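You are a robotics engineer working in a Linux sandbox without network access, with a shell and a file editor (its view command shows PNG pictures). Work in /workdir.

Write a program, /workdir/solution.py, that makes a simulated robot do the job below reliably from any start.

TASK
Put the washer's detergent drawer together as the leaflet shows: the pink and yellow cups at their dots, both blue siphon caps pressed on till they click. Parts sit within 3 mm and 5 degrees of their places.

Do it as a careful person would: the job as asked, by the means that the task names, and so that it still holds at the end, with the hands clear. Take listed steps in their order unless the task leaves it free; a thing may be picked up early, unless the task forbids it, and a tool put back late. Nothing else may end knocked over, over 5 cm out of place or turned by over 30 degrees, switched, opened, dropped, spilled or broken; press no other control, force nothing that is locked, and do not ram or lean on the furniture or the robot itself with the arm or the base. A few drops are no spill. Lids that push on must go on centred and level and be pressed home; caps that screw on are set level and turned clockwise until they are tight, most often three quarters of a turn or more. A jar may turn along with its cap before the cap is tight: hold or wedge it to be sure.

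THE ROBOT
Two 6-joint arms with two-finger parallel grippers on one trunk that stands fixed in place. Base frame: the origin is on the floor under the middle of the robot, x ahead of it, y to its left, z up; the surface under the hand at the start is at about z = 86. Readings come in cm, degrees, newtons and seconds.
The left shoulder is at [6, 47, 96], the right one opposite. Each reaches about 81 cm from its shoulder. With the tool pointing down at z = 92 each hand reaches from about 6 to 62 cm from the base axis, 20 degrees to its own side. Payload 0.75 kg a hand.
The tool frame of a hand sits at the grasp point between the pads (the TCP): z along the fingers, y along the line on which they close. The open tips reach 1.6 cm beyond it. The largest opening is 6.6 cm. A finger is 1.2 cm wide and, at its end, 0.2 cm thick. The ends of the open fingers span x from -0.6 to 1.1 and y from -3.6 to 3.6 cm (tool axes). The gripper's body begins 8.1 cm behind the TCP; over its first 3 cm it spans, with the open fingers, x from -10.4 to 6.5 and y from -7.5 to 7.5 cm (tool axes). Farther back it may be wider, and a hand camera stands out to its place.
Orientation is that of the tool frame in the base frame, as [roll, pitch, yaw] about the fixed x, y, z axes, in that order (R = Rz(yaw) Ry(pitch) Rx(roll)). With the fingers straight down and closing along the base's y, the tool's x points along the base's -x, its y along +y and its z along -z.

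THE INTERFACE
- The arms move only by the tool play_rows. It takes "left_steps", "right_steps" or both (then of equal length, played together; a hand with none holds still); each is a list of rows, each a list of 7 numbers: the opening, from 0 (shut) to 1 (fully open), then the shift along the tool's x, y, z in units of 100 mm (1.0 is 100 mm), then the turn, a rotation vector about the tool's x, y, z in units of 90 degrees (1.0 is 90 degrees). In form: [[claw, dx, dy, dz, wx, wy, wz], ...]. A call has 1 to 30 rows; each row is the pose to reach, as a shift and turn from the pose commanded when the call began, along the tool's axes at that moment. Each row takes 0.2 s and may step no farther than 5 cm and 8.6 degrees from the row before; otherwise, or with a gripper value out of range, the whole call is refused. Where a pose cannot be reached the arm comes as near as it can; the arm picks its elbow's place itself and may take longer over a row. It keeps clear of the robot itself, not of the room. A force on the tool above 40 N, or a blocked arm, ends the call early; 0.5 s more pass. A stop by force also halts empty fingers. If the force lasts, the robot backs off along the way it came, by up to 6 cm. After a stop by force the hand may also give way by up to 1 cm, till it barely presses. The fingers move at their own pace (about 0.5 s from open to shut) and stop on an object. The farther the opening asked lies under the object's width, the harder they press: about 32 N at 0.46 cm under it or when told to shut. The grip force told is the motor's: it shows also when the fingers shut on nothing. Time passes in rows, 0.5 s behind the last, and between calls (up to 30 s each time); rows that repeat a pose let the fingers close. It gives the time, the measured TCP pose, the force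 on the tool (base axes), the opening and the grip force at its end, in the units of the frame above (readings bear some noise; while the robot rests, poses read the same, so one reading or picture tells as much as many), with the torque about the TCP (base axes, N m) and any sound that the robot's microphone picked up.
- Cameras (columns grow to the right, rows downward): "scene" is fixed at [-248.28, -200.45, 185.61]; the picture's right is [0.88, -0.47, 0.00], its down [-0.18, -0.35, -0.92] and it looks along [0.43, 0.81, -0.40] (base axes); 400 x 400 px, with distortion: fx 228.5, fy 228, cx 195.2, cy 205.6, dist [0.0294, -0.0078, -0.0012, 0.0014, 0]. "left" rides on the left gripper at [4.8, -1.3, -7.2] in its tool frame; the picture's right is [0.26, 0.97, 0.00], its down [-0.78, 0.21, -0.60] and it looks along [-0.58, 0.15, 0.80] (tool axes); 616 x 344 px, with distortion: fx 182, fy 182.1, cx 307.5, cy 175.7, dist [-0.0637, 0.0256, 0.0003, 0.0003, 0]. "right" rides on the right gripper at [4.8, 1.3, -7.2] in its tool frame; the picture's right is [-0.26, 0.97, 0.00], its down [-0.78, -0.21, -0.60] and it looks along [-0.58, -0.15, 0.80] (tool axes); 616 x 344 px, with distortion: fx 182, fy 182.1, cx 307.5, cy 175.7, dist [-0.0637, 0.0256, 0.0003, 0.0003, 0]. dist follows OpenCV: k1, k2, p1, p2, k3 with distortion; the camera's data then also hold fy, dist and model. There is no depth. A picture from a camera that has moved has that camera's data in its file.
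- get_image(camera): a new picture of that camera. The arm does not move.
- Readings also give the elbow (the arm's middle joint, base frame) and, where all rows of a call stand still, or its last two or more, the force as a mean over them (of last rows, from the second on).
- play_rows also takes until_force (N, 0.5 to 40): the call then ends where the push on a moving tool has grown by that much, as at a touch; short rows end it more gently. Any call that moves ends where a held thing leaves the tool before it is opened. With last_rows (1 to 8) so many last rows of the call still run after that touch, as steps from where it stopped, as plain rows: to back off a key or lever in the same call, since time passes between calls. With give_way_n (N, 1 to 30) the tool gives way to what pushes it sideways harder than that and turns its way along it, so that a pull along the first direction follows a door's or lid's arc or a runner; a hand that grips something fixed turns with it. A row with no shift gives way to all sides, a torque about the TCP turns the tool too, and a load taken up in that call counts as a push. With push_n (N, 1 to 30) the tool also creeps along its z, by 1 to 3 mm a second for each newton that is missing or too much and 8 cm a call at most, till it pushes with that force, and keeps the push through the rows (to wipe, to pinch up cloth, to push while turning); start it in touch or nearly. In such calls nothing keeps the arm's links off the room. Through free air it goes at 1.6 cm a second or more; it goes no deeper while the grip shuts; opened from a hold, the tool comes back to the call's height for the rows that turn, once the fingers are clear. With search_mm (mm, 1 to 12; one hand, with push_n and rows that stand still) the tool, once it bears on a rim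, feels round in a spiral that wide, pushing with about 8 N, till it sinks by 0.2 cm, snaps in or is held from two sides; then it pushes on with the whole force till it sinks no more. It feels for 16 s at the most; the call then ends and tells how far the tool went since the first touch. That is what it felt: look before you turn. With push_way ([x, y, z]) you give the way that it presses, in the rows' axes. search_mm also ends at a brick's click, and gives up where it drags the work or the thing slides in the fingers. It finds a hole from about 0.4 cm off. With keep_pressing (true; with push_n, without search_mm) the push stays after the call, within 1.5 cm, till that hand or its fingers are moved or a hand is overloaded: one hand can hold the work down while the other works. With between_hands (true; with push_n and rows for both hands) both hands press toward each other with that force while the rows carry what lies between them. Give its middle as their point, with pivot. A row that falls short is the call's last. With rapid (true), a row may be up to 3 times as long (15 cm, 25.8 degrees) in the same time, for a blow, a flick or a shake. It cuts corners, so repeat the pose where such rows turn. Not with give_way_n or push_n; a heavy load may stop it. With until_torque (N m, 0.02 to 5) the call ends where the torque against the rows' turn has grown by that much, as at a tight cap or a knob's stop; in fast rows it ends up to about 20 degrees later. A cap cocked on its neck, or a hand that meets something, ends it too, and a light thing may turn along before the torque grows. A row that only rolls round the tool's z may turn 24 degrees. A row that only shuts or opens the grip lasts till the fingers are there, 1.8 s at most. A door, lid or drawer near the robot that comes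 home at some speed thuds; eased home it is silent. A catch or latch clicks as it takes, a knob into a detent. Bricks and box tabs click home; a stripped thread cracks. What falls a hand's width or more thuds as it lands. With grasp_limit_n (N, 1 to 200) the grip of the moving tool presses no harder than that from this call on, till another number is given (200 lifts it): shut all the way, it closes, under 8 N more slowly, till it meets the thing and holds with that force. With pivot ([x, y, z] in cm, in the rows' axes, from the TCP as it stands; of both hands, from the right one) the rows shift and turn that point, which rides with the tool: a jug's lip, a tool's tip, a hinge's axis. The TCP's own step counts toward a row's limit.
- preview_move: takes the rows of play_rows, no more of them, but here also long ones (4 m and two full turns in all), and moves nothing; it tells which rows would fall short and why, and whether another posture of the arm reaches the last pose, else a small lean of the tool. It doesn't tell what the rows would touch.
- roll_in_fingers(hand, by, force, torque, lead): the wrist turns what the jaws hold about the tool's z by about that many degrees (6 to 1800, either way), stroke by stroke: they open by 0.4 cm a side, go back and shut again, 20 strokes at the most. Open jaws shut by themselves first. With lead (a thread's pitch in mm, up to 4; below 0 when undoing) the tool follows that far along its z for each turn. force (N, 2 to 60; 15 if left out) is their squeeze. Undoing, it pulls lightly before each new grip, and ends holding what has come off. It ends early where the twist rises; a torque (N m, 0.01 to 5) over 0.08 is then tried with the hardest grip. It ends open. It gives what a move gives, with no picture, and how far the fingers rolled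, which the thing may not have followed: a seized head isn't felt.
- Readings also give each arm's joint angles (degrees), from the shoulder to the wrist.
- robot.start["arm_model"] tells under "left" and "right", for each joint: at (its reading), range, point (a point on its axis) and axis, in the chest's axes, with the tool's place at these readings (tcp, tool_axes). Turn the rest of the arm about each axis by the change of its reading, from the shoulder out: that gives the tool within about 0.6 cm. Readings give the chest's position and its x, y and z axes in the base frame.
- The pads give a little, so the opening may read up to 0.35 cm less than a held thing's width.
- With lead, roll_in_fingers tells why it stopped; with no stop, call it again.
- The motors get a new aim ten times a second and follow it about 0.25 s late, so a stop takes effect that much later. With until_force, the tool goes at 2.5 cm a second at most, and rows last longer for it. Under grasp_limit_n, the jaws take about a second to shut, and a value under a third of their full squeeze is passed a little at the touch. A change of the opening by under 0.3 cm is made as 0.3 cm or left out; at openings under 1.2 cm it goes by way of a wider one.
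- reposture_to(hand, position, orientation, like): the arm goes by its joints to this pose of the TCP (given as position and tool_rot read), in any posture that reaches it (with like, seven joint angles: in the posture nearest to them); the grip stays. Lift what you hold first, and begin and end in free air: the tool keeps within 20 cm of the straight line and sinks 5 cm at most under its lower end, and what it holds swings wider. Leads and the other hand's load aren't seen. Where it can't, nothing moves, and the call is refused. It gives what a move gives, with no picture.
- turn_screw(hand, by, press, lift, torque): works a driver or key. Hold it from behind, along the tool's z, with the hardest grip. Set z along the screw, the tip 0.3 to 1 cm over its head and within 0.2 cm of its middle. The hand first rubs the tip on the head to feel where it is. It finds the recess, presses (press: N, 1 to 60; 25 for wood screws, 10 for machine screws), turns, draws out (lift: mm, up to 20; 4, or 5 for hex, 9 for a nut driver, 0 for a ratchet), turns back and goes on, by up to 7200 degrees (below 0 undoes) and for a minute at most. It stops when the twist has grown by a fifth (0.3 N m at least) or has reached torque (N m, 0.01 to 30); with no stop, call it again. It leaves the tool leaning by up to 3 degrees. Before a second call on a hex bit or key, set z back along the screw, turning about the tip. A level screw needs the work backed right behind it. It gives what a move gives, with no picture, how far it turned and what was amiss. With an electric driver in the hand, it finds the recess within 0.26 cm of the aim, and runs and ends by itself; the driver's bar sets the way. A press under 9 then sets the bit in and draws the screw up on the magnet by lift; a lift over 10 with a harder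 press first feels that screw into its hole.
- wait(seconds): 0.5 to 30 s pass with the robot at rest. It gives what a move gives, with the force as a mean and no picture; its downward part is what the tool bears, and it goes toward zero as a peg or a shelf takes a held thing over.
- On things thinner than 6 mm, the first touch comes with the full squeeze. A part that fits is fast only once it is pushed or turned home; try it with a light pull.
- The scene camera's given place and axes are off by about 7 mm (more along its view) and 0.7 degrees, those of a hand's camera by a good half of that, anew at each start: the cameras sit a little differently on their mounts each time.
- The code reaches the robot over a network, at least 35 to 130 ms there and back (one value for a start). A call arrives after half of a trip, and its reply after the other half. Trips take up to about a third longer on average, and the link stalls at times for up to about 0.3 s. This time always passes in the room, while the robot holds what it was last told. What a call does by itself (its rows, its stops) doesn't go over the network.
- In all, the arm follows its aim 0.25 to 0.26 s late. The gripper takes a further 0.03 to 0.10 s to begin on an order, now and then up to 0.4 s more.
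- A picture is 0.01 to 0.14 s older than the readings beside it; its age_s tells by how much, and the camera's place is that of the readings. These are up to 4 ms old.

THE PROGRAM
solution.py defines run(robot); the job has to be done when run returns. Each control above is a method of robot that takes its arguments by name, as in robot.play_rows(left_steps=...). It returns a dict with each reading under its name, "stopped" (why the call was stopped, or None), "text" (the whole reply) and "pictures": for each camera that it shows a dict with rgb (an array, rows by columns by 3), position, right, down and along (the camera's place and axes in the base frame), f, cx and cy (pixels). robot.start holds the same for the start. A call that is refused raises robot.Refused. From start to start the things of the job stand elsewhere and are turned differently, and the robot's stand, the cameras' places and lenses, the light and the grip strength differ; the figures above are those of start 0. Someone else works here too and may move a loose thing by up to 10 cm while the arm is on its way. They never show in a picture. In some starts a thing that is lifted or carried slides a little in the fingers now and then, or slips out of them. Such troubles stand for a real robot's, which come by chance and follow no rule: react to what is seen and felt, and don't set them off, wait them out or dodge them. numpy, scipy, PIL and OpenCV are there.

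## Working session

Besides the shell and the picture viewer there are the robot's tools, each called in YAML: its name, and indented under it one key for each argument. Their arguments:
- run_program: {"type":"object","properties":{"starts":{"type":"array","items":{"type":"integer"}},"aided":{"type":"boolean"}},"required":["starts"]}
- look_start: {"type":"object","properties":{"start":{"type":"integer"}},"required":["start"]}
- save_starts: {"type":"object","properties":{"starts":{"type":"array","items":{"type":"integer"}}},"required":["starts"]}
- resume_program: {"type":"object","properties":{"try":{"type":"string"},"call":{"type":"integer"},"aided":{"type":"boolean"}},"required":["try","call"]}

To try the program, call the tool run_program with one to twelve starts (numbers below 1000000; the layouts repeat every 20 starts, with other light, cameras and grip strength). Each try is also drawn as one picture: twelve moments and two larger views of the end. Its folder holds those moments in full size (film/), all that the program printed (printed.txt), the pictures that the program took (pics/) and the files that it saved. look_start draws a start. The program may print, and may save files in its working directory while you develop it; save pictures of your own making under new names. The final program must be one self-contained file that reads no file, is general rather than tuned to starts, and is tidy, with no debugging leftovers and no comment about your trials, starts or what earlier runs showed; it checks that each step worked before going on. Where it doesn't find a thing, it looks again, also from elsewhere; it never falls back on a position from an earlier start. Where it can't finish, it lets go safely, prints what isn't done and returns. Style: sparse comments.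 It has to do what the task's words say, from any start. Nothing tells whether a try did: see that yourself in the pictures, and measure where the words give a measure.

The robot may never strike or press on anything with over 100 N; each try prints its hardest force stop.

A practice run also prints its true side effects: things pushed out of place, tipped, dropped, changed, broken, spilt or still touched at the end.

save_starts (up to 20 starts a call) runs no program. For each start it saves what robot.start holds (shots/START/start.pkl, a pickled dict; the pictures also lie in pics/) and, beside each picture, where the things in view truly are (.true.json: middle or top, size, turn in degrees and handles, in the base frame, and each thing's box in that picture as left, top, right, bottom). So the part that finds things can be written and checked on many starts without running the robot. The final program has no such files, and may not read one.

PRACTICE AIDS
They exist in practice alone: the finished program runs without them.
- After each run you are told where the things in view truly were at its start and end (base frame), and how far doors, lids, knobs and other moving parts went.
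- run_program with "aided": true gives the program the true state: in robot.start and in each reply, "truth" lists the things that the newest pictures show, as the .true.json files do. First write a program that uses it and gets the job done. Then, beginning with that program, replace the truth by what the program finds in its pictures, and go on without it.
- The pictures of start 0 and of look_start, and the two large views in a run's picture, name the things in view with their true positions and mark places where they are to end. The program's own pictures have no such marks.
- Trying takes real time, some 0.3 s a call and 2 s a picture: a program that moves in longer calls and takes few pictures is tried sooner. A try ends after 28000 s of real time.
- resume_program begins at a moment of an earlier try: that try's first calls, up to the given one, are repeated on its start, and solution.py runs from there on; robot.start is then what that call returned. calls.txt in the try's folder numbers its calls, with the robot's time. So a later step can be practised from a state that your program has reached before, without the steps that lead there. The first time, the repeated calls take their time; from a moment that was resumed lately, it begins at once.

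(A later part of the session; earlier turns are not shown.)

```bash
cd /workdir; cat src/a_math.py src/b_kin.py src/c_shape.py src/d_view.py src/e_hand.py
```

```text
from collections import namedtuple
from contextlib import suppress
from copy import copy
from functools import lru_cache
from itertools import chain as chain_of, islice

import numpy as np
import cv2
from scipy.linalg import block_diag
from scipy.spatial.transform import Rotation

X, Y, Z = np.eye(3)
RNG = np.random.default_rng(0)


def unit(v):
    v = np.asarray(v, float)
    return v / (np.linalg.norm(v, axis=-1, keepdims=True) + 1e-12)


def rot(axis, degrees):
    return cv2.Rodrigues(np.asarray(axis, float) * np.radians(degrees))[0]


def pose(R=np.eye(3), t=(0, 0, 0)):
    T = np.eye(4)
    T[:3, :3], T[:3, 3] = R, t
    return T


def shift(t):
    return pose(t=t)


def inv(T):
    return pose(T[:3, :3].T, -T[:3, :3].T @ T[:3, 3])


def apply(T, P):
    return np.asarray(P, float) @ T[:3, :3].T + T[:3, 3]


def exp6(d):
    """Pose from a shift (cm) and a rotation vector (degrees)."""
    return pose(rot(d[3:], 1.0), d[:3])


def log6(T):
    return np.r_[T[:3, 3], Rotation.from_matrix(T[:3, :3]).as_rotvec(degrees=True)]


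def angle(a, b):
    return np.degrees(np.arccos(np.clip(unit(a) @ unit(b), -1, 1)))


def heading(T):
    return np.degrees(np.arctan2(T[1, 0], T[0, 0]))


def between(A, B, f):
    d = log6(inv(A) @ B)
    return A @ exp6(d * f)


def sweep(A, B):
    return np.array([between(A, B, f) for f in np.linspace(0, 1, 9)])


def spread(*sigmas):
    return np.diag(np.square(sigmas))


def spin(degrees):
    return pose(rot(Z, degrees))


def tipped(T):
    return angle(T[:3, 2], Z)


def first(items):
    return items[0]


class Chain:
    """Closed-form kinematics of one arm; six joint angles in degrees."""
    USED = [0, 1, 3, 4, 5, 6]

    def __init__(self, model, chest):
        points, at = np.array(model['point']), model['at']
        self.shoulder = points[1] + np.round(chest)
        self.sign = np.sign(model['axis'][0][2])
        self.limits = np.array(model['range'])[self.USED]
        upper = points[3] - points[1]
        self.upper = np.linalg.norm(upper)
        self.fore = np.linalg.norm(points[5] - points[3])
        self.hand = np.linalg.norm(model['tcp'] - points[5])
        out = rot(Z, self.sign * at[0])[:, 0]
        self.crook = np.degrees(np.arctan2(upper @ out, upper[2])) - at[1]

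    def joints(self, q):
        """Elbow, wrist and tool pose."""
        base = rot(Z, self.sign * q[0])
        elbow = self.shoulder + self.upper * base @ rot(Y, q[1] + self.crook)[:, 2]
        R = base @ rot(Y, q[1] + q[2])
        wrist = elbow + self.fore * R[:, 2]
        R = R @ rot(Z, self.sign * q[3]) @ rot(Y, q[4]) @ rot(Z, self.sign * q[5])
        return elbow, wrist, pose(R, wrist + self.hand * R[:, 2])

    def fk(self, q):
        return self.joints(q)[2]

    def solve(self, T):
        """Joint angles for an array of poses; NaN where they are out of reach."""
        x, y, z = np.moveaxis(T[..., :3, 3] - self.hand * T[..., :3, 2] - self.shoulder, -1, 0)
        c = (x * x + y * y + z * z - self.upper ** 2 - self.fore ** 2) / (2 * self.upper * self.fore)
        bend = np.arccos(np.where(np.abs(c) > 1, np.nan, c))
        yaw, lean = np.arctan2(y, x), np.arctan2(np.hypot(x, y), z) - np.arctan2(self.fore * np.sin(bend), self.upper + self.fore * c)
        cy, sy, cp, sp = [f(v)[..., None] for v in (yaw, lean + bend) for f in (np.cos, np.sin)]
        ahead, aside = cy * T[..., 0, :3] + sy * T[..., 1, :3], cy * T[..., 1, :3] - sy * T[..., 0, :3]
        down, along = cp * ahead - sp * T[..., 2, :3], sp * ahead + cp * T[..., 2, :3]
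        q = [yaw, lean, bend, np.arctan2(aside[..., 2], down[..., 2]), np.arccos(np.clip(along[..., 2], -1, 1)),
             np.arctan2(along[..., 1], -along[..., 0])]
        return np.degrees(np.stack(q, -1)) * [self.sign, 1, 1, self.sign, 1, self.sign] + [0, -self.crook, self.crook, 0, 0, 0]

    def ik(self, T):
        q = self.solve(T)
        return None if np.isnan(q).any() else q

    def past_limits(self, q):
        return np.maximum(self.limits[:, 0] - q, q - self.limits[:, 1]).max(-1)

    def strain(self, q):
        """How awkward postures are; infinite where the arm cannot work in them."""
        bend, twist, pitch, roll = q[..., 2] - self.crook, np.abs(q[..., 3]), q[..., 4], np.abs(q[..., 5])
        fits = (self.past_limits(q) < -4) & (bend > 20) & (bend < 150) & (pitch > 12) & (twist < 100)
        excess = np.maximum([(55 - bend) / 20, twist / 70, (roll - 110) / 40, (35 - pitch) / 15], 0)
        return np.where(fits, np.square(excess).sum(0), np.inf)


def hidden(P, eye, boxes):
    """Which points have one of the boxes between them and the eye."""
    d = (eye - P + 1e-9)[:, None]
    a, b = (boxes[:, 0::2] + 0.01 - P[:, None]) / d, (boxes[:, 1::2] - 0.01 - P[:, None]) / d
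    near, far = np.minimum(a, b).max(2), np.maximum(a, b).min(2)
    return ((far > np.maximum(near, 0)) & (near < 1)).any(1)


def gap_to(P, boxes):
    """Signed distance from each point to the nearest box."""
    d = np.maximum(boxes[:, 0::2] - P[:, None], P[:, None] - boxes[:, 1::2])
    return (np.linalg.norm(np.maximum(d, 0), axis=2) + np.minimum(d.max(2), 0)).min(1)


def slab(x, y, z0, z1):
    return [-x / 2, x / 2, -y / 2, y / 2, z0, z1]


def tray(x0, x1, y, height, wall, floor):
    return [[x0, x1, -y, wall - y, 0, height], [x0, x1, y - wall, y, 0, height], [x0, x0 + wall, -y, y, 0, height],
            [x1 - wall, x1, -y, y, 0, height], [x0, x1, -y, y, 0, floor]]


class Shape:
    """Boxes, upright cylinders (x, y, radius, z0, z1) and circles (x, y, z, radius), with samples of their edges."""

    def __init__(self, colour, boxes=(), posts=(), holes=(), dots=(), bevel=0.05, corner=0, step=0.3):
        self.colour = colour
        cores = [[x - 0.7 * r, x + 0.7 * r, y - 0.7 * r, y + 0.7 * r, a, b] for x, y, r, a, b in posts]
        self.boxes = np.array([*boxes, *cores], float)
        self.low, self.high = self.boxes[:, 0::2].min(0), self.boxes[:, 1::2].max(0)
        rows = []

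        def add(P, along, n1, n2, radius, kind):
            rows.append(np.hstack([np.broadcast_to(v, P.shape) for v in (P, along, n1, n2)] + [np.tile([radius, kind], (len(P), 1))]))

        def circle(x, y, z, r, sign, up, radius, kind):
            t = np.linspace(0, 2 * np.pi, max(16, int(6.3 * r / step)), endpoint=False)[:, None]
            out = np.cos(t) * X + np.sin(t) * Y
            add([x, y, z] + r * out, np.cross(Z, out), sign * out, up * Z, radius, kind)

        axes = np.eye(3)
        for box, radius in zip(np.reshape(boxes, (-1, 3, 2)), np.broadcast_to(bevel, len(boxes))):
            for a, i, j in ((0, 1, 2), (1, 2, 0), (2, 0, 1)):
                run = np.arange(box[a, 0] + radius + 0.12, box[a, 1] - radius - 0.08, step)[:, None]
                for si, sj in ((0, 0), (0, 1), (1, 0), (1, 1)):
                    P = run * axes[a] + box[i, si] * axes[i] + box[j, sj] * axes[j]
                    n1, n2 = axes[i] * (2 * si - 1), axes[j] * (2 * sj - 1)
                    free = np.all([gap_to(P + 0.03 * d, self.boxes) > 0 for d in (n1 - n2, n2 - n1, n1 + n2)], 0)
                    add(P[free], axes[a], n1, n2, max(radius, corner * (a == 2)), 0)
        for x, y, r, z0, z1 in posts:
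            circle(x, y, z1, r, 1, 1, 0.08, 0)
            circle(x, y, z0, r, 1, -1, 0.08, 0)
            for side in (1, -1):
                add([x, y, 0] + np.arange(z0 + 0.15, z1 - 0.1, step)[:, None] * Z, side * Z, 0, 0, r, 1)
        for x, y, z, r, up in holes:
            circle(x, y, z, r, -1, up, 0, 2)
        for x, y, z, r in dots:
            circle(x, y, z, r, -1, 1, 0, 3)
        self.edges = np.vstack(rows)

    def outline(self, eye):
        """Edge points seen from the eye, their directions, the way out of the face, and what sort of edge each is."""
        E = self.edges
        P, along, n1, n2, radius, kind = E[:, :3], E[:, 3:6], E[:, 6:9], E[:, 9:12], E[:, 12:13], E[:, 13]
        look = eye - P
        f1, f2 = (look * n1).sum(1) > 0, (look * n2).sum(1) > 0
        side = unit(np.cross(along, look))
        side *= np.where((side * (n1 + n2)).sum(1) < 0, -1, 1)[:, None]
        crease = f1 & f2 & (kind < 3)
        Q = P + radius * (np.where(crease[:, None], 0.707 * (n1 + n2), side) - n1 - n2)
        seen = np.where(kind >= 2, f2, f1 | f2 | (kind == 1)) & ~hidden(np.where(kind[:, None] == 1, Q, P), eye, self.boxes)
        top = np.maximum(n1[:, 2], n2[:, 2]) > 0.5
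        out = np.where((crease | (kind == 3))[:, None], np.where(n1[:, 2:] > 0.5, n2 - n1, n1 - n2 * (kind < 3)[:, None]), side)
        sort = np.where(kind == 3, DOT, np.where(crease, np.where(top, RIM, CREASE), OUTLINE))
        return Q[seen], along[seen], out[seen], sort[seen], np.flatnonzero(seen)


OUTLINE, RIM, CREASE, DOT = range(4)
SWELL = 0.4


WOOD = 0.09, 0.25


def ramp(x, low, high):
    return np.clip((x - low) / (high - low), 0, 1)


class View:
    """One picture of a hand camera."""

    def __init__(self, picture):
        self.rgb = picture['rgb']
        self.size = np.array(self.rgb.shape[1::-1])
        self.focal = np.array([picture['f'], picture['fy']])
        self.centre = np.array([picture['cx'], picture['cy']])
        self.dist = picture['dist']
        self.smooth = cv2.GaussianBlur(self.rgb.astype(np.float32), (0, 0), 0.6)
        self.free = np.ones(self.rgb.shape[:2], np.float32)
        r, g, b = np.log(cv2.GaussianBlur(self.smooth, (0, 0), 0.6) + 4).transpose(2, 0, 1)
        self.red, self.warm = r - g, (r + g) / 2 - b
        self.tone = {'dark': ramp(g - np.percentile(g[:self.size[1] * 2 // 5], 70), -0.35, -0.8)}

    def bench_colour(self, camera):
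        """How red and how warm the wood of the bench looks; nothing if little of it shows."""
        C = apply(inv(camera), np.mgrid[34:50, -20:60, BENCH:BENCH + 1].reshape(3, -1).T)
        uv = self.project(C)[None]
        shown = self.open_at(uv)[0] & (C[:, 2] > 3) & (self.pick(self.smooth.max(2), uv)[0] < 235)
        samples = np.array([self.pick(image, uv)[0][shown] for image in (self.red, self.warm)])
        count = shown.sum()
        return [np.median(samples[:, np.argsort(samples[1])[count // 2:count * 17 // 20]], 1)] if count > 200 and camera[2, 3] > BENCH + 26 else []

    def balance(self, wood):
        """Sort the pixels by colour, with the camera's cast taken from the wood."""
        red, warm = self.red - wood[0] + WOOD[0], self.warm - wood[1] + WOOD[1]
        hues = {'pink': ramp(red - 0.5 * warm, 0.08, 0.2) * ramp(red / 2 - warm, -0.16, -0.06),
                'yellow': ramp(warm - 2 * red, 0.15, 0.35) * ramp(red, -0.12, -0.02),
                'green': ramp(-red, 0.12, 0.25) * ramp(warm, -0.05, 0.08),
                'blue': ramp(-warm, 0.12, 0.3)}
        plain, tint = 1 - np.max(list(hues.values()), 0), warm - WOOD[1] + 0.4 * (red - WOOD[0])
        self.tone.update(hues, pale=plain * ramp(tint, -0.06, -0.15), brown=plain * ramp(tint, 0.04, 0.18))

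    def project(self, P):
        x, y = (P[..., k] / np.maximum(P[..., 2], 0.3) for k in (0, 1))
        k1, k2, p1, p2 = self.dist[:4]
        r = np.minimum(x * x + y * y, 6)
        g = 1 + r * (k1 + k2 * r)
        uv = np.stack([x * g + 2 * p1 * x * y + p2 * (r + 2 * x * x), y * g + p1 * (r + 2 * y * y) + 2 * p2 * x * y], -1)
        return uv * self.focal + self.centre

    def cover(self, hulls):
        """Mask what the given convex point sets, in the camera's frame, hide."""
        for P in hulls:
            P = (P[:, None, None] + (P[None, :, None] - P[:, None, None]) * np.linspace(0, 0.5, 6)[:, None]).reshape(-1, 3)
            cv2.fillConvexPoly(self.free, cv2.convexHull(self.project(P[P[:, 2] > 0.5]).round().astype(np.int32)), 0)
        self.free = cv2.erode(self.free, np.ones((5, 5), np.uint8))

    @staticmethod
    def pick(image, uv):
        uv = uv.astype(np.float32)
        return cv2.remap(image, uv[..., 0], uv[..., 1], cv2.INTER_LINEAR, borderMode=cv2.BORDER_CONSTANT)

    def open_at(self, uv):
        return (self.pick(self.free, uv) > 0.99) & (np.abs(uv - self.size / 2) < self.size / 2 - 4).all(-1)

    def edges_across(self, uv, normal, sort, colour, reach):
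        """Strength of the edges along each normal, every half pixel, and their exact offsets."""
        s = np.arange(-reach - 1, reach + 1.1, 0.5)
        line = uv[:, None] + s[:, None] * normal[:, None]
        aside = normal[:, None, ::-1] * [1.2, -1.2]
        values = sum(self.pick(self.smooth, line + k * aside) for k in (-1, 0, 1)) / 3
        step = (values[:, 2:] - values[:, :-2]) / (values[:, 1:-1].mean(2, keepdims=True) + 25)
        light = step.mean(2)
        hue = np.linalg.norm(step - light[..., None], axis=2)
        darker = (sort == RIM) & (colour in ('pale', 'pink', 'yellow', 'green'))
        light = np.where(darker[:, None] & (light > 0), 0.4 * light, light)
        light = np.where((colour == 'dark') & (light < 0), 0, light)
        size = np.hypot(np.where(sort[:, None] == DOT, 0, light), 2 * hue * (colour != 'dark'))
        a, b, c = size[:, :-2], size[:, 1:-1], size[:, 2:]
        line = line[:, 2:-2]
        inner = self.pick(self.tone[colour], line - 1.5 * normal[:, None])
        outer = self.pick(self.tone[colour], line + 1.5 * normal[:, None])
        match = np.where(sort[:, None] == OUTLINE, inner * (1 - 0.35 * outer), inner)
        if colour == 'blue':  # the glossy cap takes on the colour round it, but stays the bluer of the two
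            bluer = self.pick(self.warm, line + 2 * normal[:, None]) - self.pick(self.warm, line - 2 * normal[:, None])
            match = np.where(sort[:, None] == OUTLINE, ramp(bluer, 0.03, 0.2), inner)
        floor = 0.45 if colour in ('pale', 'brown') else 0.1
        strength = (b >= a) * (b > c) * b * b / (b * b + 0.03 ** 2) * (floor + (1 - floor) * match) * self.open_at(line)
        return strength, s[2:-2] + 0.25 * (a - c) / np.minimum(a - 2 * b + c, -1e-6) * (strength > 0)


class Sighting:
    """The edges of a shape in a view, round an assumed pose."""

    def __init__(self, view, shape, T, screens=()):
        P, along, out, sort, index = shape.outline(inv(T)[:3, 3])
        C = apply(T, P)
        uv = view.project(C)
        tangent = view.project(apply(T, P + 0.02 * along)) - uv
        keep = view.open_at(uv[None])[0] & (C[:, 2] > 2) & (np.linalg.norm(tangent, axis=1) > 0.03)
        for S, boxes in screens:
            keep[keep] &= ~hidden(apply(inv(S), C[keep]), inv(S)[:3, 3], boxes)
        P, C, out, self.uv, self.sort, self.index = P[keep], C[keep], out[keep], uv[keep], sort[keep], index[keep]
        normal = unit(tangent[keep][:, ::-1] * [1, -1])
        self.normal = normal * np.where(((view.project(apply(T, P + 0.02 * out)) - self.uv) * normal).sum(1) < 0, -1, 1)[:, None]
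        slope = np.stack([((view.project(C + 0.01 * T[:3, k]) - self.uv) * self.normal).sum(1) / 0.01 for k in range(3)], 1)
        self.J = np.hstack([slope, np.radians(np.cross(P, slope))])
        self.weight = np.minimum(np.linalg.norm(tangent[keep], axis=1) / 0.02 / 8, 1) * np.where(self.sort == CREASE, 0.4, 1)
        self.view, self.colour, self.count = view, shape.colour, len(P)

    def scan(self, reach):
        self.reach = reach
        self.strength, self.offset = self.view.edges_across(self.uv, self.normal, self.sort, self.colour, reach)

    def search(self, mean, cov):
        """The change of pose that lays most of the outline on edges, by sampling from coarse to fine."""
        share, prior = self.weight / self.weight.sum(), np.linalg.inv(cov)
        bend, rows = self.J.T @ (share[:, None] * self.J), np.arange(self.count)
        trust = min(80, 0.8 * self.weight.sum())
        trials = np.vstack([mean, np.zeros(6), RNG.multivariate_normal(mean, 1.5 * cov, 800)])
        for blur in [b for b in (5, 3.5, 2.4) if b < self.reach / 3] + [1.7, 1.2, 0.9, 0.7]:
            bell = np.exp(-0.5 * (np.arange(-int(5 * blur), int(5 * blur) + 1) / (2 * blur)) ** 2)
            padded = np.pad(self.strength, ((0, 0), (len(bell) // 2,) * 2))
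            field = np.max([v * padded[:, k:k + self.strength.shape[1]] for k, v in enumerate(bell)], 0)
            field[:, [0, -1]] = 0
            at = np.clip(2 * (trials @ self.J.T + self.reach) + 0.5, 0, field.shape[1] - 1).astype(int)
            score = trust * field[rows, at] @ share - 0.5 * (((trials - mean) @ prior) * (trials - mean)).sum(1)
            best = trials[np.argsort(-score)[:50]]
            spread = np.linalg.inv(prior + 12 * bend / blur ** 2)
            trials = np.vstack([best, np.repeat(best, 10, 0) + RNG.multivariate_normal(np.zeros(6), (spread + spread.T) / 2, 500)])
        return best[0]

    def settle(self, mean, cov):
        """Robust least squares on the nearest edges: the change, the picture's information on it, the share of edges met."""
        J = np.c_[self.J, self.sort == OUTLINE]  # last unknown: by how many pixels blur swells the silhouette
        prior, mean, d = block_diag(np.linalg.inv(cov), SWELL ** -2), np.r_[mean, 0], np.zeros(7)
        for width in (1.2, 1.0, 0.8, 0.7, 0.7):
            miss = self.offset - (J @ d)[:, None]
            pull = self.strength * np.exp(-0.5 * (miss / width) ** 2)
            nearest = np.arange(self.count), pull.argmax(1)
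            w = self.weight * pull[nearest]
            H = J.T @ (w[:, None] * J)
            g = J.T @ (w * self.offset[nearest])
            d = np.linalg.solve(H + prior, g + prior @ mean)
        self.met = pull[nearest]
        share = H[:6, 6] / (H[6, 6] + prior[6, 6])
        return d[:6], H[:6, :6] - np.outer(share, H[6, :6]), g[:6] - share * g[6], w.sum() / self.weight.sum()


def fit(view, shape, T0, cov, screens=()):
    """Fit a shape near T0. Gives the pose, the picture's information and pull there, and how well the edges agree."""
    T, cov = T0, (cov + cov.T) / 2 + 1e-8 * np.eye(6)
    seen = Sighting(view, shape, T, screens)
    if seen.count < 12:
        return None
    reach = int(np.clip(2.8 * np.sqrt(np.percentile(((seen.J @ cov) * seen.J).sum(1), 85)), 5, 45))
    for stage in ([reach, 8] if reach > 12 else [reach]) + [0, 0]:
        mean = log6(inv(T) @ T0)
        seen.scan(stage or 3)
        if stage:
            d = seen.search(mean, cov)
        else:
            d, H, g, quality = seen.settle(mean, cov)
            found = T, H, g, quality, seen
        T = T @ exp6(d)
        seen = Sighting(view, shape, T, screens)
        if seen.count < 12:
            return None
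    return found


PAD = np.array([0.35, 0, 0.95])
RELEASE, NARROW = 0.6, 0.9


class Fingers:
    """The two fingers at an opening, in the tool frame: their outline, and hulls round what they hide."""
    colour = 'dark'

    def __init__(self, width):
        P, along, out, self.hulls = [], [], [], []
        for side in (-1, 1):
            def at(*points):
                return (np.array(points) + [0, width / 2, 0]) * [1, side, 1]
            near, heel, tip, far, root = at([0.84, 0.26, 1.6], [1.81, 2.14, -3], [0.84, 0, 1.6], [-0.07, 0.01, 1.6], [-2.03, 0.53, -4])
            for a, b, n, t0, t1, way in ((near, heel, 30, 0.04, 0.6, [1, side, 0.5]), (tip, far, 8, 0.2, 0.8, [0, -side, 1]),
                                         (far, root, 30, 0.04, 0.75, [-1, -side, 0])):
                P.append(a + np.linspace(t0, t1, n)[:, None] * (b - a))
                along.append(np.tile(unit(b - a), (n, 1)))
                out.append(np.tile(way, (n, 1)))
            self.hulls.append(np.vstack([near, tip, far, at([-2.9, 0.7, -6.5], [2.1, 2.7, -4.4], [2.1, 0.4, -4.2], [-2.9, 2.7, -6.5])]))
            self.hulls.append(at(*[[x, y, z] for y in (0.45, 2.8) for x, z in ((2.2, -4.1), (2.8, -4.7), (2.9, -5.5), (1.5, -7.5), (-3, -7))]))
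        self.edges = np.vstack(P), np.vstack(along), np.vstack(out)

    def outline(self, eye):
        n = len(self.edges[0])
        return *self.edges, np.full(n, OUTLINE), np.arange(n)
```

```bash
cd /workdir; cat src/f_parts.py src/g_belief.py src/h_arm.py
```

```text
BENCH = 86.0
FLOOR, RIM_HEIGHT = 0.33, 5.2
DOTS, CHANNEL = (-6.15, 0.85), 2.85


class Grasp:
    """Where the tool is in a part's frame, leaning by tilt about the line on which the fingers close."""

    def __init__(self, point, turn, width, tilt, twist=0, shallow=0, fee=0):
        R = rot(Z, turn) @ rot(Y, 180 - tilt) @ rot(Z, twist)
        self.point, self.width, self.tilt, self.fee = np.array(point, float), width, tilt, fee
        self.tool = pose(R, self.point - R @ (PAD + shallow * Z))

    def rolled(self, roll):
        """The tool leaning across the fingers as well; the part swings into line as it is lifted."""
        axis = unit(np.cross(self.tool[:3, 1], Z))
        lift = 0.5 * (self.width + 1) * abs(np.sin(np.radians(roll)))
        return shift(self.point + lift * Z) @ pose(rot(axis, roll)) @ shift(-self.point) @ self.tool


def fan(grips, tilts=range(-20, 46, 5), **options):
    return [Grasp(*grip, tilt, **options) for grip in grips for tilt in tilts]


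class Kind:
    """A sort of part: its shape, its grasps, the turns that leave it the same, its look-alike poses, and how it may come to rest."""

    def __init__(self, shape, grasps=(), turns=(0, 180), slack=1.8, force=18, lying=(), toppled=(), bulk=None, twins=(), rolls=(0,)):
        self.shape, self.grasps, self.rolls, self.slack, self.force, self.twins = shape, grasps, rolls, slack, force, twins
        self.turns = [spin(t) for t in turns]
        self.bulk = shape.boxes if bulk is None else np.array(bulk, float)
        low, high = self.bulk[:, 0::2].min(0), self.bulk[:, 1::2].max(0)
        self.middle, self.radius = (low + high) / 2, np.linalg.norm(high - low) / 2
        grid = np.stack(np.meshgrid(*[np.linspace(a, b, int((b - a) / 1.3) + 2) for a, b in zip(low, high)]), -1).reshape(-1, 3)
        self.skin = grid[((grid == low) | (grid == high)).any(1)]
        self.core = np.vstack([np.stack(np.meshgrid(*[a + (b - a) * (np.arange(n) + 0.5) / n for a, b in box for n in [int((b - a) / 0.6) + 1]]),
                                        -1).reshape(-1, 3) for box in shape.boxes.reshape(-1, 3, 2)])
        self.rests = [self.resting(R) for R in (np.eye(3), *lying, *toppled)]
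        self.usual, self.drops, self.leans = 1 + len(lying), self.rests[:1], bool(toppled) and (high - low).min() < 2.5
        self.falls = self.rests[self.usual:] + [self.resting(between(np.eye(4), pose(R), 0.5)[:3, :3]) for R in toppled if self.leans]
        slants = [np.eye(3), *[rot(axis, a) for axis in (Y, X)[:1 + (len(turns) < 3)] for a in (22, 45, 68, 90)]]
        self.perches = [shift(height * Z) @ self.resting(R) for R in slants for height in np.linspace(FLOOR, RIM_HEIGHT, 4)]

    def resting(self, R):
        lowest = (self.bulk.reshape(-1, 3, 2) * R[2][:, None]).min(2).sum(1).min()
        return pose(R, [*-(R @ self.middle)[:2], BENCH - lowest])

    def laden(self, loads):
        """This kind, known which way round it is, with (kind, pose) pairs riding on it that hide some of its edges."""
        other = copy(self)
        other.shape, other.twins = copy(self.shape), ()
        corners = [apply(T, box.reshape(3, 2).T) for kind, T in loads for box in kind.shape.boxes]
        other.shape.boxes = np.vstack([self.shape.boxes, *[np.sort(c, 0).T.ravel() for c in corners]])
        return other

    def joined(self, kind, offset):
        """This kind as it looks with another one fixed to it."""
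        other = self.laden([(kind, shift(offset))])
        other.shape.edges = np.vstack([self.shape.edges, kind.shape.edges + np.pad(offset, (0, 11))])
        return other

    def nearest(self, T, other):
        """The turn that brings T closest to the other pose."""
        return max(self.turns, key=lambda turn: np.trace(inv(other) @ T @ turn))

    def grasp_like(self, tool, width):
        """The grasp of this width that is nearest to a pose of the tool in the part's frame."""
        return max((grasp for grasp in self.grasps if grasp.width == width),
                   key=lambda grasp: max(np.trace(inv(tool) @ turn @ grasp.tool) for turn in self.turns))

    def settled(self, T):
        """The pose of rest nearest to T."""
        D, rest = min(((T @ turn @ inv(rest), rest) for rest in self.rests for turn in self.turns), key=lambda pair: tipped(pair[0]))
        R = spin(heading(D)) @ rest
        return shift((apply(T, self.middle) - apply(R, self.middle)) * [1, 1, 0]) @ R


def cup(colour):
    shape = Shape(colour, tray(-2.3, 2.3, 2.8, 3.4, 0.31, 0.3), [(0, 0, 0.43, 2.4, 2.8)], bevel=0.08, corner=0.3, step=0.2)
    rim, waist = [[([0, 0, z], 90, 4.6), ([0, 0, z], 0, 5.6)] for z in (2.75, 1.7)]
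    return Kind(shape, fan(rim, range(-10, 31, 5)) + fan(waist, (-135, -105, -90, -75, -48, 48, 75, 90, 105, 135, 180), fee=3), slack=2, force=14,
                toppled=[rot(X, 90), rot(Y, 90), rot(X, 180)], twins=[spin(90)])


def plate(colour, width):
    shape = Shape(colour, [slab(0.4, width, 0, 4.5), slab(1.4, 2.8, 4.5, 5.9)], bevel=[0.03, 0.1], step=0.2)
    kind = Kind(shape, fan([([0, 0, 5.4], 90, 1.4), ([0, 0, 5.5], 0, 2.8)]) +
                fan([([0, 0, 5.4], 0, 2.8)], (-85, -45, -35, 40, 45, 65, 85), shallow=0.35, fee=2) +
                [Grasp([-0.6, 0, 5.2], turn, 1.4, 90, twist, 0.35, 5) for turn in range(-18, 19, 9) for twist in (90, -90)],
                toppled=[rot(Y, 83.7)])
    kind.rests[0], kind.drops = shift([0, 0, BENCH + 0.5]), []
    return kind


SHELL = Kind(Shape('pale', tray(-10.55, 11.45, 6, RIM_HEIGHT, 0.3, FLOOR) + [
    [-10.55, 11.45, -0.3, 0, 0, RIM_HEIGHT], [4.95, 5.25, 0, 6, 0, RIM_HEIGHT], [-11.45, -11.15, -4.5, 4.5, 0, 4.9],
    [-11.15, -10.55, -3.5, 3.5, 0, 5]], dots=[(x, CHANNEL, FLOOR + 0.02, 1.5) for x in DOTS], bevel=0.04),
    fan([([x, y, 4.4], turn + flip, 0.3) for flip in (0, 180) for x, y, turn in (
        (-5.5, -5.85, 0), (2.5, -5.85, 0), (7, -5.85, 0), (7, 5.85, 0), (11.3, -3, 90), (-10.4, -4.8, 90))], range(-10, 41, 10)),
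    turns=[0], slack=2.2, force=25, twins=[shift(0.9 * X) @ spin(180)])
CUPS = {colour: cup(colour) for colour in ('pink', 'yellow')}
CAP = Kind(Shape('blue', posts=[(0, 0, 0.935, 0, 3.7)], step=0.15),
           fan([([0, 0, 2.9], 0, 1.9)], range(-20, 31, 10)) + [Grasp([0, 0, 1.85], 0, 3.7, 90, twist, 0.2) for twist in (90, -90)] +
           fan([([0, 0, 2.9], 0, 1.9)], [50, 55, 60, 65, 70, 90, 110, -50, -55, -70, -90, -110], shallow=0.2),
           turns=range(0, 360, 15), lying=[rot(Y, -90)], force=14, bulk=[slab(1.9, 1.9, 0, 3.7)])
CAP.drops = [CAP.resting(rot(Y, 8))]
COVER = Kind(Shape('pale', [slab(15.7, 6.2, 0.7, 1), slab(1.4, 3.6, 1, 2.4)], holes=[(x, 0, 1, 1.62, 1) for x in (-3.5, 3.5)],
                   bevel=[0.04, 0.1]), fan([([0, 0, 1.95], 90, 1.4), ([0, 0, 1.95], 0, 3.6)], range(-20, 46, 5)),
             force=22, rolls=(0, -10, 10, -20, 20, -30, 30), bulk=[slab(15.7, 6.2, 0, 1), slab(1.4, 3.6, 0, 2.4)])
GATE, STRAINER = plate('green', 5.3), plate('pale', 5.6)
PANEL = Kind(Shape('pale', [[-1.17, 0.25, -7, 7, 0, 7], [0.25, 1.15, -5.28, 5.28, 5.2, 5.45], [0.25, 1.15, 3.55, 5.28, 0, 5.2],
                            [0.25, 1.15, -5.28, -3.55, 0, 5.2], [-1.21, -1.17, -4, 4, 0.7, 2.8]], bevel=[0.22, 0.02, 0.02, 0.02, 0]),
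             [Grasp([-0.45, 0, 6.6 + abs(tilt) / 300], turn, 1.4, tilt) for turn in (90, 270) for tilt in range(-20, 41, 5)] +
             [Grasp([1.05, y, 3.6], 0, 1.73, tilt, twist, 0.15, 3) for y in (-4.415, 4.415) for tilt in (-48, -70, -90) for twist in (0, 180)],
             turns=[0], slack=1.15, force=28, toppled=[rot(Y, -90), rot(Y, 90)], twins=[shift(-0.9 * X) @ spin(180)])
BLOCK = Kind(Shape('brown', [slab(8, 6.6, 0, 1.7)]), twins=[spin(90)])
LEAFLET = Kind(Shape('pale', [[0, 0.2, -21, 21, 0, 30]], step=1), turns=[0],
               bulk=[[-0.4, 0.8, -21.3, 21.3, -0.5, 30.3], [0, 17, -21.3, 21.3, 0, 10.3], [0, 17, -10, 10, 10, 25]])
LEAFLET.rests = [pose(rot(Y, 30), [-14.6, 0, BENCH + 0.5])]
KINDS = {**CUPS, 'cap 1': CAP, 'cap 2': CAP, 'gate': GATE, 'block': BLOCK, 'strainer': STRAINER, 'leaflet': LEAFLET, 'shell': SHELL,
         'panel': PANEL, 'cover': COVER}
SEATS = {'pink': shift([DOTS[0], CHANNEL, FLOOR]), 'yellow': shift([DOTS[1], CHANNEL, FLOOR]),
         'cap 1': shift([DOTS[0], CHANNEL, 1.25]), 'cap 2': shift([DOTS[1], CHANNEL, 1.25]), 'cover': shift([-2.65, CHANNEL, 4.5]),
         'gate': shift([-1.5, -3, FLOOR]), 'strainer': shift([9.15, CHANNEL, FLOOR]), 'panel': shift([-11.75, 0, 0])}
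COVERED = SHELL.joined(COVER, SEATS['cover'][:3, 3])
Entry = namedtuple('Entry', 'travel lean nod aside stops enough shy rails', defaults=(0.6, 0, False))
ENTRIES = {**{cup: Entry(4.87, 7, 0, 0.22, (1.5,)) for cup in CUPS.values()}, CAP: Entry(1.88, 0, 0, 0, (1.0,), 1.05),
           COVER: Entry(0.7, 4.5, 1.4, 0.22, (), 0.38), PANEL: Entry(5, 5.5, 0, -0.22, (2,), shy=-0.08, rails=True),
           **{kind: Entry(4.87, 7, 0, 0.22, (3.25, 1.8), rails=True) for kind in (GATE, STRAINER)}}


class Belief:
    """One Kalman filter over the arms' errors and the poses of all things."""
    NOISE = spread(0.02, 0.02, 0.02, 0.15, 0.15, 0.15)

    def __init__(self):
        self.x, self.P = np.zeros(0), np.zeros((0, 0))

    def slot(self, cov):
        self.x, self.P = np.r_[self.x, np.zeros(len(cov))], block_diag(self.P, cov)
        return np.arange(len(self.x) - len(cov), len(self.x))

    def fade(self, slot, keep, cov):
        self.x[slot] *= keep
        self.P[slot] *= keep
        self.P[:, slot] *= keep
        self.P[np.ix_(slot, slot)] += cov

    def slope(self, model, slots):
        T, J = model(), np.zeros((6, len(self.x)))
        for k in np.unique(slots):
            self.x[k] += 1e-3
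            J[:, k] = log6(inv(T) @ model()) / 1e-3
            self.x[k] -= 1e-3
        return T, J

    def expect(self, model, slots):
        T, J = self.slope(model, slots)
        return T, J @ self.P @ J.T + self.NOISE

    def absorb(self, model, slots, T, H, pull):
        before = self.x.copy()
        for _ in range(2):
            now, J = self.slope(model, slots)
            gain = self.P @ J.T @ np.linalg.inv(np.eye(6) + H @ (J @ self.P @ J.T + self.NOISE))
            self.x = before + gain @ (pull - H @ (log6(inv(T) @ now) - J @ (self.x - before)))
        self.P = self.P - gain @ H @ J @ self.P
        self.P = (self.P + self.P.T) / 2


class Thing:
    """A part whose pose is held relative to its carrier: the bench (None), a hand or another thing."""

    def __init__(self, name, kind, belief):
        self.name, self.kind, self.belief = name, kind, belief
        self.slot = belief.slot(np.eye(6))
        self.base = self.carrier = self.last = None
        self.score = self.lead = 0  # lead: evidence against its look-alike pose
        self.sided = self.fallen = self.perched = self.fixed = False

    def found(self):
        return self.base is not None and (not isinstance(self.carrier, Thing) or self.carrier.found())

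    def upset(self):
        """From now on, reckon with its having fallen over."""
        self.fallen = self.kind is not SHELL

    def forget(self):
        self.last = self.kind.settled(self.pose())
        self.base, self.carrier, self.score, self.lead, self.sided = None, None, 0, 0, False

    def local(self):
        return self.base @ exp6(self.belief.x[self.slot])

    def pose(self):
        return self.carrier.pose() @ self.local() if self.carrier else self.local()

    def middle(self):
        return apply(self.pose(), self.kind.middle)

    def slots(self):
        return np.r_[self.slot, self.carrier.slots()] if self.carrier else self.slot

    def put(self, local, carrier, *sigmas):
        self.base, self.carrier, self.perched = local, carrier, False
        self.doubt(*sigmas, keep=0)

    def rest(self, T, far, turned, firm=True):
        level = self.kind.settled(T)
        lean, rise = tipped(T @ inv(level @ self.kind.nearest(level, T))), apply(T - level, self.kind.middle)[2]
        if self.fallen and self.kind.leans and (lean > 4 or rise > 0.7):
            self.put(T, None, far, far, 0.6, 6, 6, turned)
        else:
            self.put(level, None, far, far, *((0.03, 2, 2) if self.fallen else (0.03, 0.15, 0.15) if firm else (0.6, 2, 2)), turned)

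    def scatter(self, *sigmas):
        """Covariance of the pose from deviations along the carrier's axes, turning about the pads or its own middle."""
        R, t = self.base[:3, :3], self.base[:3, 3]
        lever = t - PAD if isinstance(self.carrier, Arm) else -R @ self.kind.middle
        A = block_diag(R.T, R.T)
        A[:3, 3:] = R.T @ np.radians(np.cross(np.eye(3), lever).T)
        return A @ spread(*sigmas) @ A.T

    def jolt(self):
        """How far the thing may have moved unnoticed."""
        if isinstance(self.carrier, Arm):
            return 0.3, 0.03, 0.3, 1, 7, 1
        return (0.15, 0.15, 0.3, 3, 3, 2) if self.carrier else (0.6, 0.6, 0, 0, 0, 4)

    def doubt(self, *sigmas, keep=1):
        self.belief.fade(self.slot, keep, self.scatter(*sigmas))


class Arm:
    """One arm: where it truly is, and moves that allow for the sag and friction of its joints."""
    PLAY = np.array([0.12, 0.2, 0.25, 0.5, 0.3, 0.3])
    GIVE = np.array([0.18, 0.18, 0.165, 0.36, 0.36, 0])  # degrees per N m

    def __init__(self, robot, side, belief):
        start = robot.start
        self.robot, self.side, self.belief = robot, side, belief
        self.chain = Chain(start['arm_model'][side], start['chest position'])
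        self.offsets = belief.slot(spread(*[1.6] * 6))
        self.play = belief.slot(spread(*self.PLAY))
        self.mount = belief.slot(spread(0.3, 0.3, 0.5, 0.3, 0.3, 0.3))
        self.read(start)
        self.lens = inv(self.reading) @ self.camera_of(start['pictures'][side])
        self.opening, self.lag, self.travelled = min(self.width, 6.6), np.zeros((2, 6)), 0
        self.command, self.grasp, self.clicks, self.wood = None, None, 0, []
        self.calibrate(View(start['pictures'][side]))

    def calibrate(self, view):
        """Find how the camera sits on its mount from the outline of the fingers."""
        def model():
            return inv(self.eye())
        found = fit(view, Fingers(self.width), *self.belief.expect(model, self.mount))
        if found and found[3] > 0.3:
            self.belief.absorb(model, self.mount, *found[:3])

    @staticmethod
    def camera_of(picture):
        u, _, v = np.linalg.svd(np.array([picture['right'], picture['down'], picture['along']]).T)
        return pose(u @ v, picture['position'])

    def read(self, reply):
        self.reply, self.width = reply, reply[self.side + '_width']
        turn = Rotation.from_euler('xyz', reply[self.side + '_tool_rot'], degrees=True)
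        self.reading = pose(turn.as_matrix(), reply[self.side + '_position'])
        self.q = np.array(reply[self.side + '_joint angles'])[Chain.USED]
        self.refine()

    def refine(self):
        exact = self.chain.ik(self.reading)
        if exact is not None and np.abs(exact - self.q).max() < 8:
            self.q = exact

    def bias(self):
        return self.belief.x[self.offsets] + self.belief.x[self.play]

    def angles(self):
        return self.q + self.bias()

    def pose(self):
        return self.chain.fk(self.angles())

    def slots(self):
        return np.r_[self.offsets, self.play]

    def eye(self):
        return self.lens @ exp6(self.belief.x[self.mount])

    def camera(self):
        return self.pose() @ self.eye()

    def softness(self, q):
        """Sag and friction of each joint in degrees."""
        elbow, wrist, _ = self.chain.joints(q)
        inner, outer = [np.hypot(*(p - self.chain.shoulder)[:2]) for p in (elbow, wrist)]
        return np.array([0, 0.0235 * outer, 0.02 * (outer - inner), 0, 0, 0]), np.array([0.25, 0.0135 * outer, 0.35, 0.16, 0.18, 0.25])

    def anchor(self):
        """Give the arm an absolute order, so that its commanded pose is known again."""
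        for rise in (0.3, 1.5, 4):
            T = shift(rise * Z) @ self.reading
            q = self.chain.ik(T)
            try:
                if q is not None:
                    self.read(self.robot.reposture_to(
                        hand=self.side, position=T[:3, 3].tolist(), like=self.reply[self.side + '_joint angles'],
                        orientation=Rotation.from_matrix(T[:3, :3]).as_euler('xyz', degrees=True).tolist()))
                    self.command = q
                    return
            except self.robot.Refused:
                pass
        self.command = self.q - self.softness(self.q)[0]

    def send(self, commands, **options):
        """Play commanded joint angles, in rows and calls of lawful size; tells whether they ran to the end."""
        steps = [self.command]
        for q in commands:
            d = log6(inv(self.chain.fk(steps[-1])) @ self.chain.fk(q))
            steps += list(np.linspace(steps[-1], q, int(max(np.linalg.norm(d[:3]) / 4, np.linalg.norm(d[3:]) / 6.5)) + 2)[1:])
        for k in range(1, len(steps), 24):
            origin, before, self.command = inv(self.chain.fk(steps[k - 1])), self.q, None
            rows = [[self.opening / 6.6, *(log6(origin @ self.chain.fk(q)) / [10, 10, 10, 90, 90, 90]).tolist()] for q in steps[k:k + 24]]
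            try:
                self.read(self.robot.play_rows(**{self.side + '_steps': rows}, **options))
            except self.robot.Refused:
                note('REFUSED')
                return False
            self.clicks += 'snap' in str(self.reply.get('heard'))
            self.travelled += np.abs(self.q - before).sum()
            if self.reply['stopped']:
                return False
        self.command = steps[-1]
        return True

    def follow(self, path, stride=3.2, hold=0, free=True, **options):
        """Go through the true joint angles in path, by at most stride (cm) a row."""
        if self.command is None:
            self.anchor()
        here, commands = self.q, []
        sag, friction = self.softness(here)
        way = np.clip((self.command - here + sag + self.lag.mean(0)) / np.maximum(friction - (self.lag[1] - self.lag[0]) / 2, 0.05), -1, 1)
        for goal in np.array(path) - self.bias():
            probes = [self.chain.fk(here + (goal - here) * f) for f in np.linspace(0, 1, 7)]
            steps = np.array([log6(inv(a) @ b) for a, b in zip(probes, probes[1:])])
            rows = 6 * max(np.linalg.norm(steps[:, :3], axis=1).max() / stride, np.linalg.norm(steps[:, 3:], axis=1).max() / min(5.5, 4 * stride))
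            rows = max(1, int(np.ceil(rows)))
            for k in range(1, rows + 1):
                q = here + (goal - here) * k / rows
                sag, friction = self.softness(q)
                way = np.clip(way + (goal - here) / rows / 0.06, -1, 1)
                commands.append(q - sag + friction * way - (self.lag[0] * (1 - way) + self.lag[1] * (1 + way)) / 2)
            here = goal
        if not self.send(commands + commands[-1:] * hold, **options):
            return False
        miss = self.q - here
        note('J', self.side, stride, free, np.r_[miss, way, way, self.lag.ravel(), here].round(3).tolist())
        if free:
            side = (way > 0).astype(int), np.arange(6)
            learnt = (0.3 if stride > 1 else 0.6) * np.clip(miss, -0.5, 0.5) * (np.abs(way) == 1)
            self.lag[side] = np.clip(self.lag[side] + learnt, -0.8, 0.8)
        if np.abs(miss).max() > 4:
            self.command = None
        return True

    def line(self, *poses, stride=1.0, hold=1, **options):
        """Move the tool in straight lines through true poses."""
        path, here = [], self.pose()
        for T in poses:
            d = log6(inv(here) @ T)
            n = max(1, int(np.ceil(max(np.linalg.norm(d[:3]) / stride, np.linalg.norm(d[3:]) / 4) * 1.1)))
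            path += [self.chain.ik(between(here, T, k / n)) for k in range(1, n + 1)]
            here = T
        if any(q is None or self.chain.past_limits(q - self.bias()) > 1 for q in path) or np.abs(np.diff([self.angles(), *path], axis=0)).max() > 60:
            raise Trouble('a pose is out of reach')
        return self.follow(path, stride, hold, **options)

    def bear_down(self):
        """Press straight down, harder and harder, till something clicks: the orders lie beyond the joints by as much as these give."""
        start, clicks = self.command, self.clicks
        levers = np.degrees([(self.chain.fk(self.q + d) - self.chain.fk(self.q))[2, 3] for d in np.eye(6)]) / 100
        for force in (20, 27, 33, 39, 45, 51, 57):
            goal = start - self.GIVE * levers * force
            if not self.send([*np.linspace(self.command, goal, 8)[1:], goal, goal]):
                return
            note('pressed', force, self.reading[:3, 3], np.array(self.reply[self.side + '_wrist_force']), self.clicks - clicks)
            if self.clicks > clicks or np.linalg.norm(self.reply[self.side + '_wrist_force']) > 34.5:
                break
        self.send(np.linspace(self.command, start, 5)[1:])

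    def fingers(self, opening, **options):
        if self.command is None:
            self.anchor()
        self.opening = min(opening, 6.6)
        return self.send([self.command] * 2, **options)

    def open(self):
        """Have an empty hand open on its next move."""
        if not self.grasp:
            self.opening = 6.6

    def empty(self):
        return self.width < self.grasp.width - min(0.6, 0.7 * self.grasp.width) or 'left the tool' in str(self.reply['stopped'])

    def span(self):
        return self.grasp.width if self.grasp else self.opening

    def picture(self):
        picture = self.robot.get_image(camera=self.side)['pictures'][self.side]
        self.reading = self.camera_of(picture) @ inv(self.lens)
        self.refine()
        keep = np.exp(-0.01 - self.travelled / 60)
        self.belief.fade(self.play, keep, (1 - keep ** 2) * spread(*self.PLAY))
        self.travelled = 0
        view = View(picture)
        view.cover([apply(inv(self.eye()), hull) for hull in Fingers(self.width).hulls])
        self.wood += view.bench_colour(self.camera())
        view.balance(np.percentile(self.wood or [WOOD], 70, axis=0).tolist())
        return view


class Trouble(Exception):
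    """A step went wrong; the hand may still hold its part."""


class Lost(Trouble):
    """A part is not where it was thought to be."""
```

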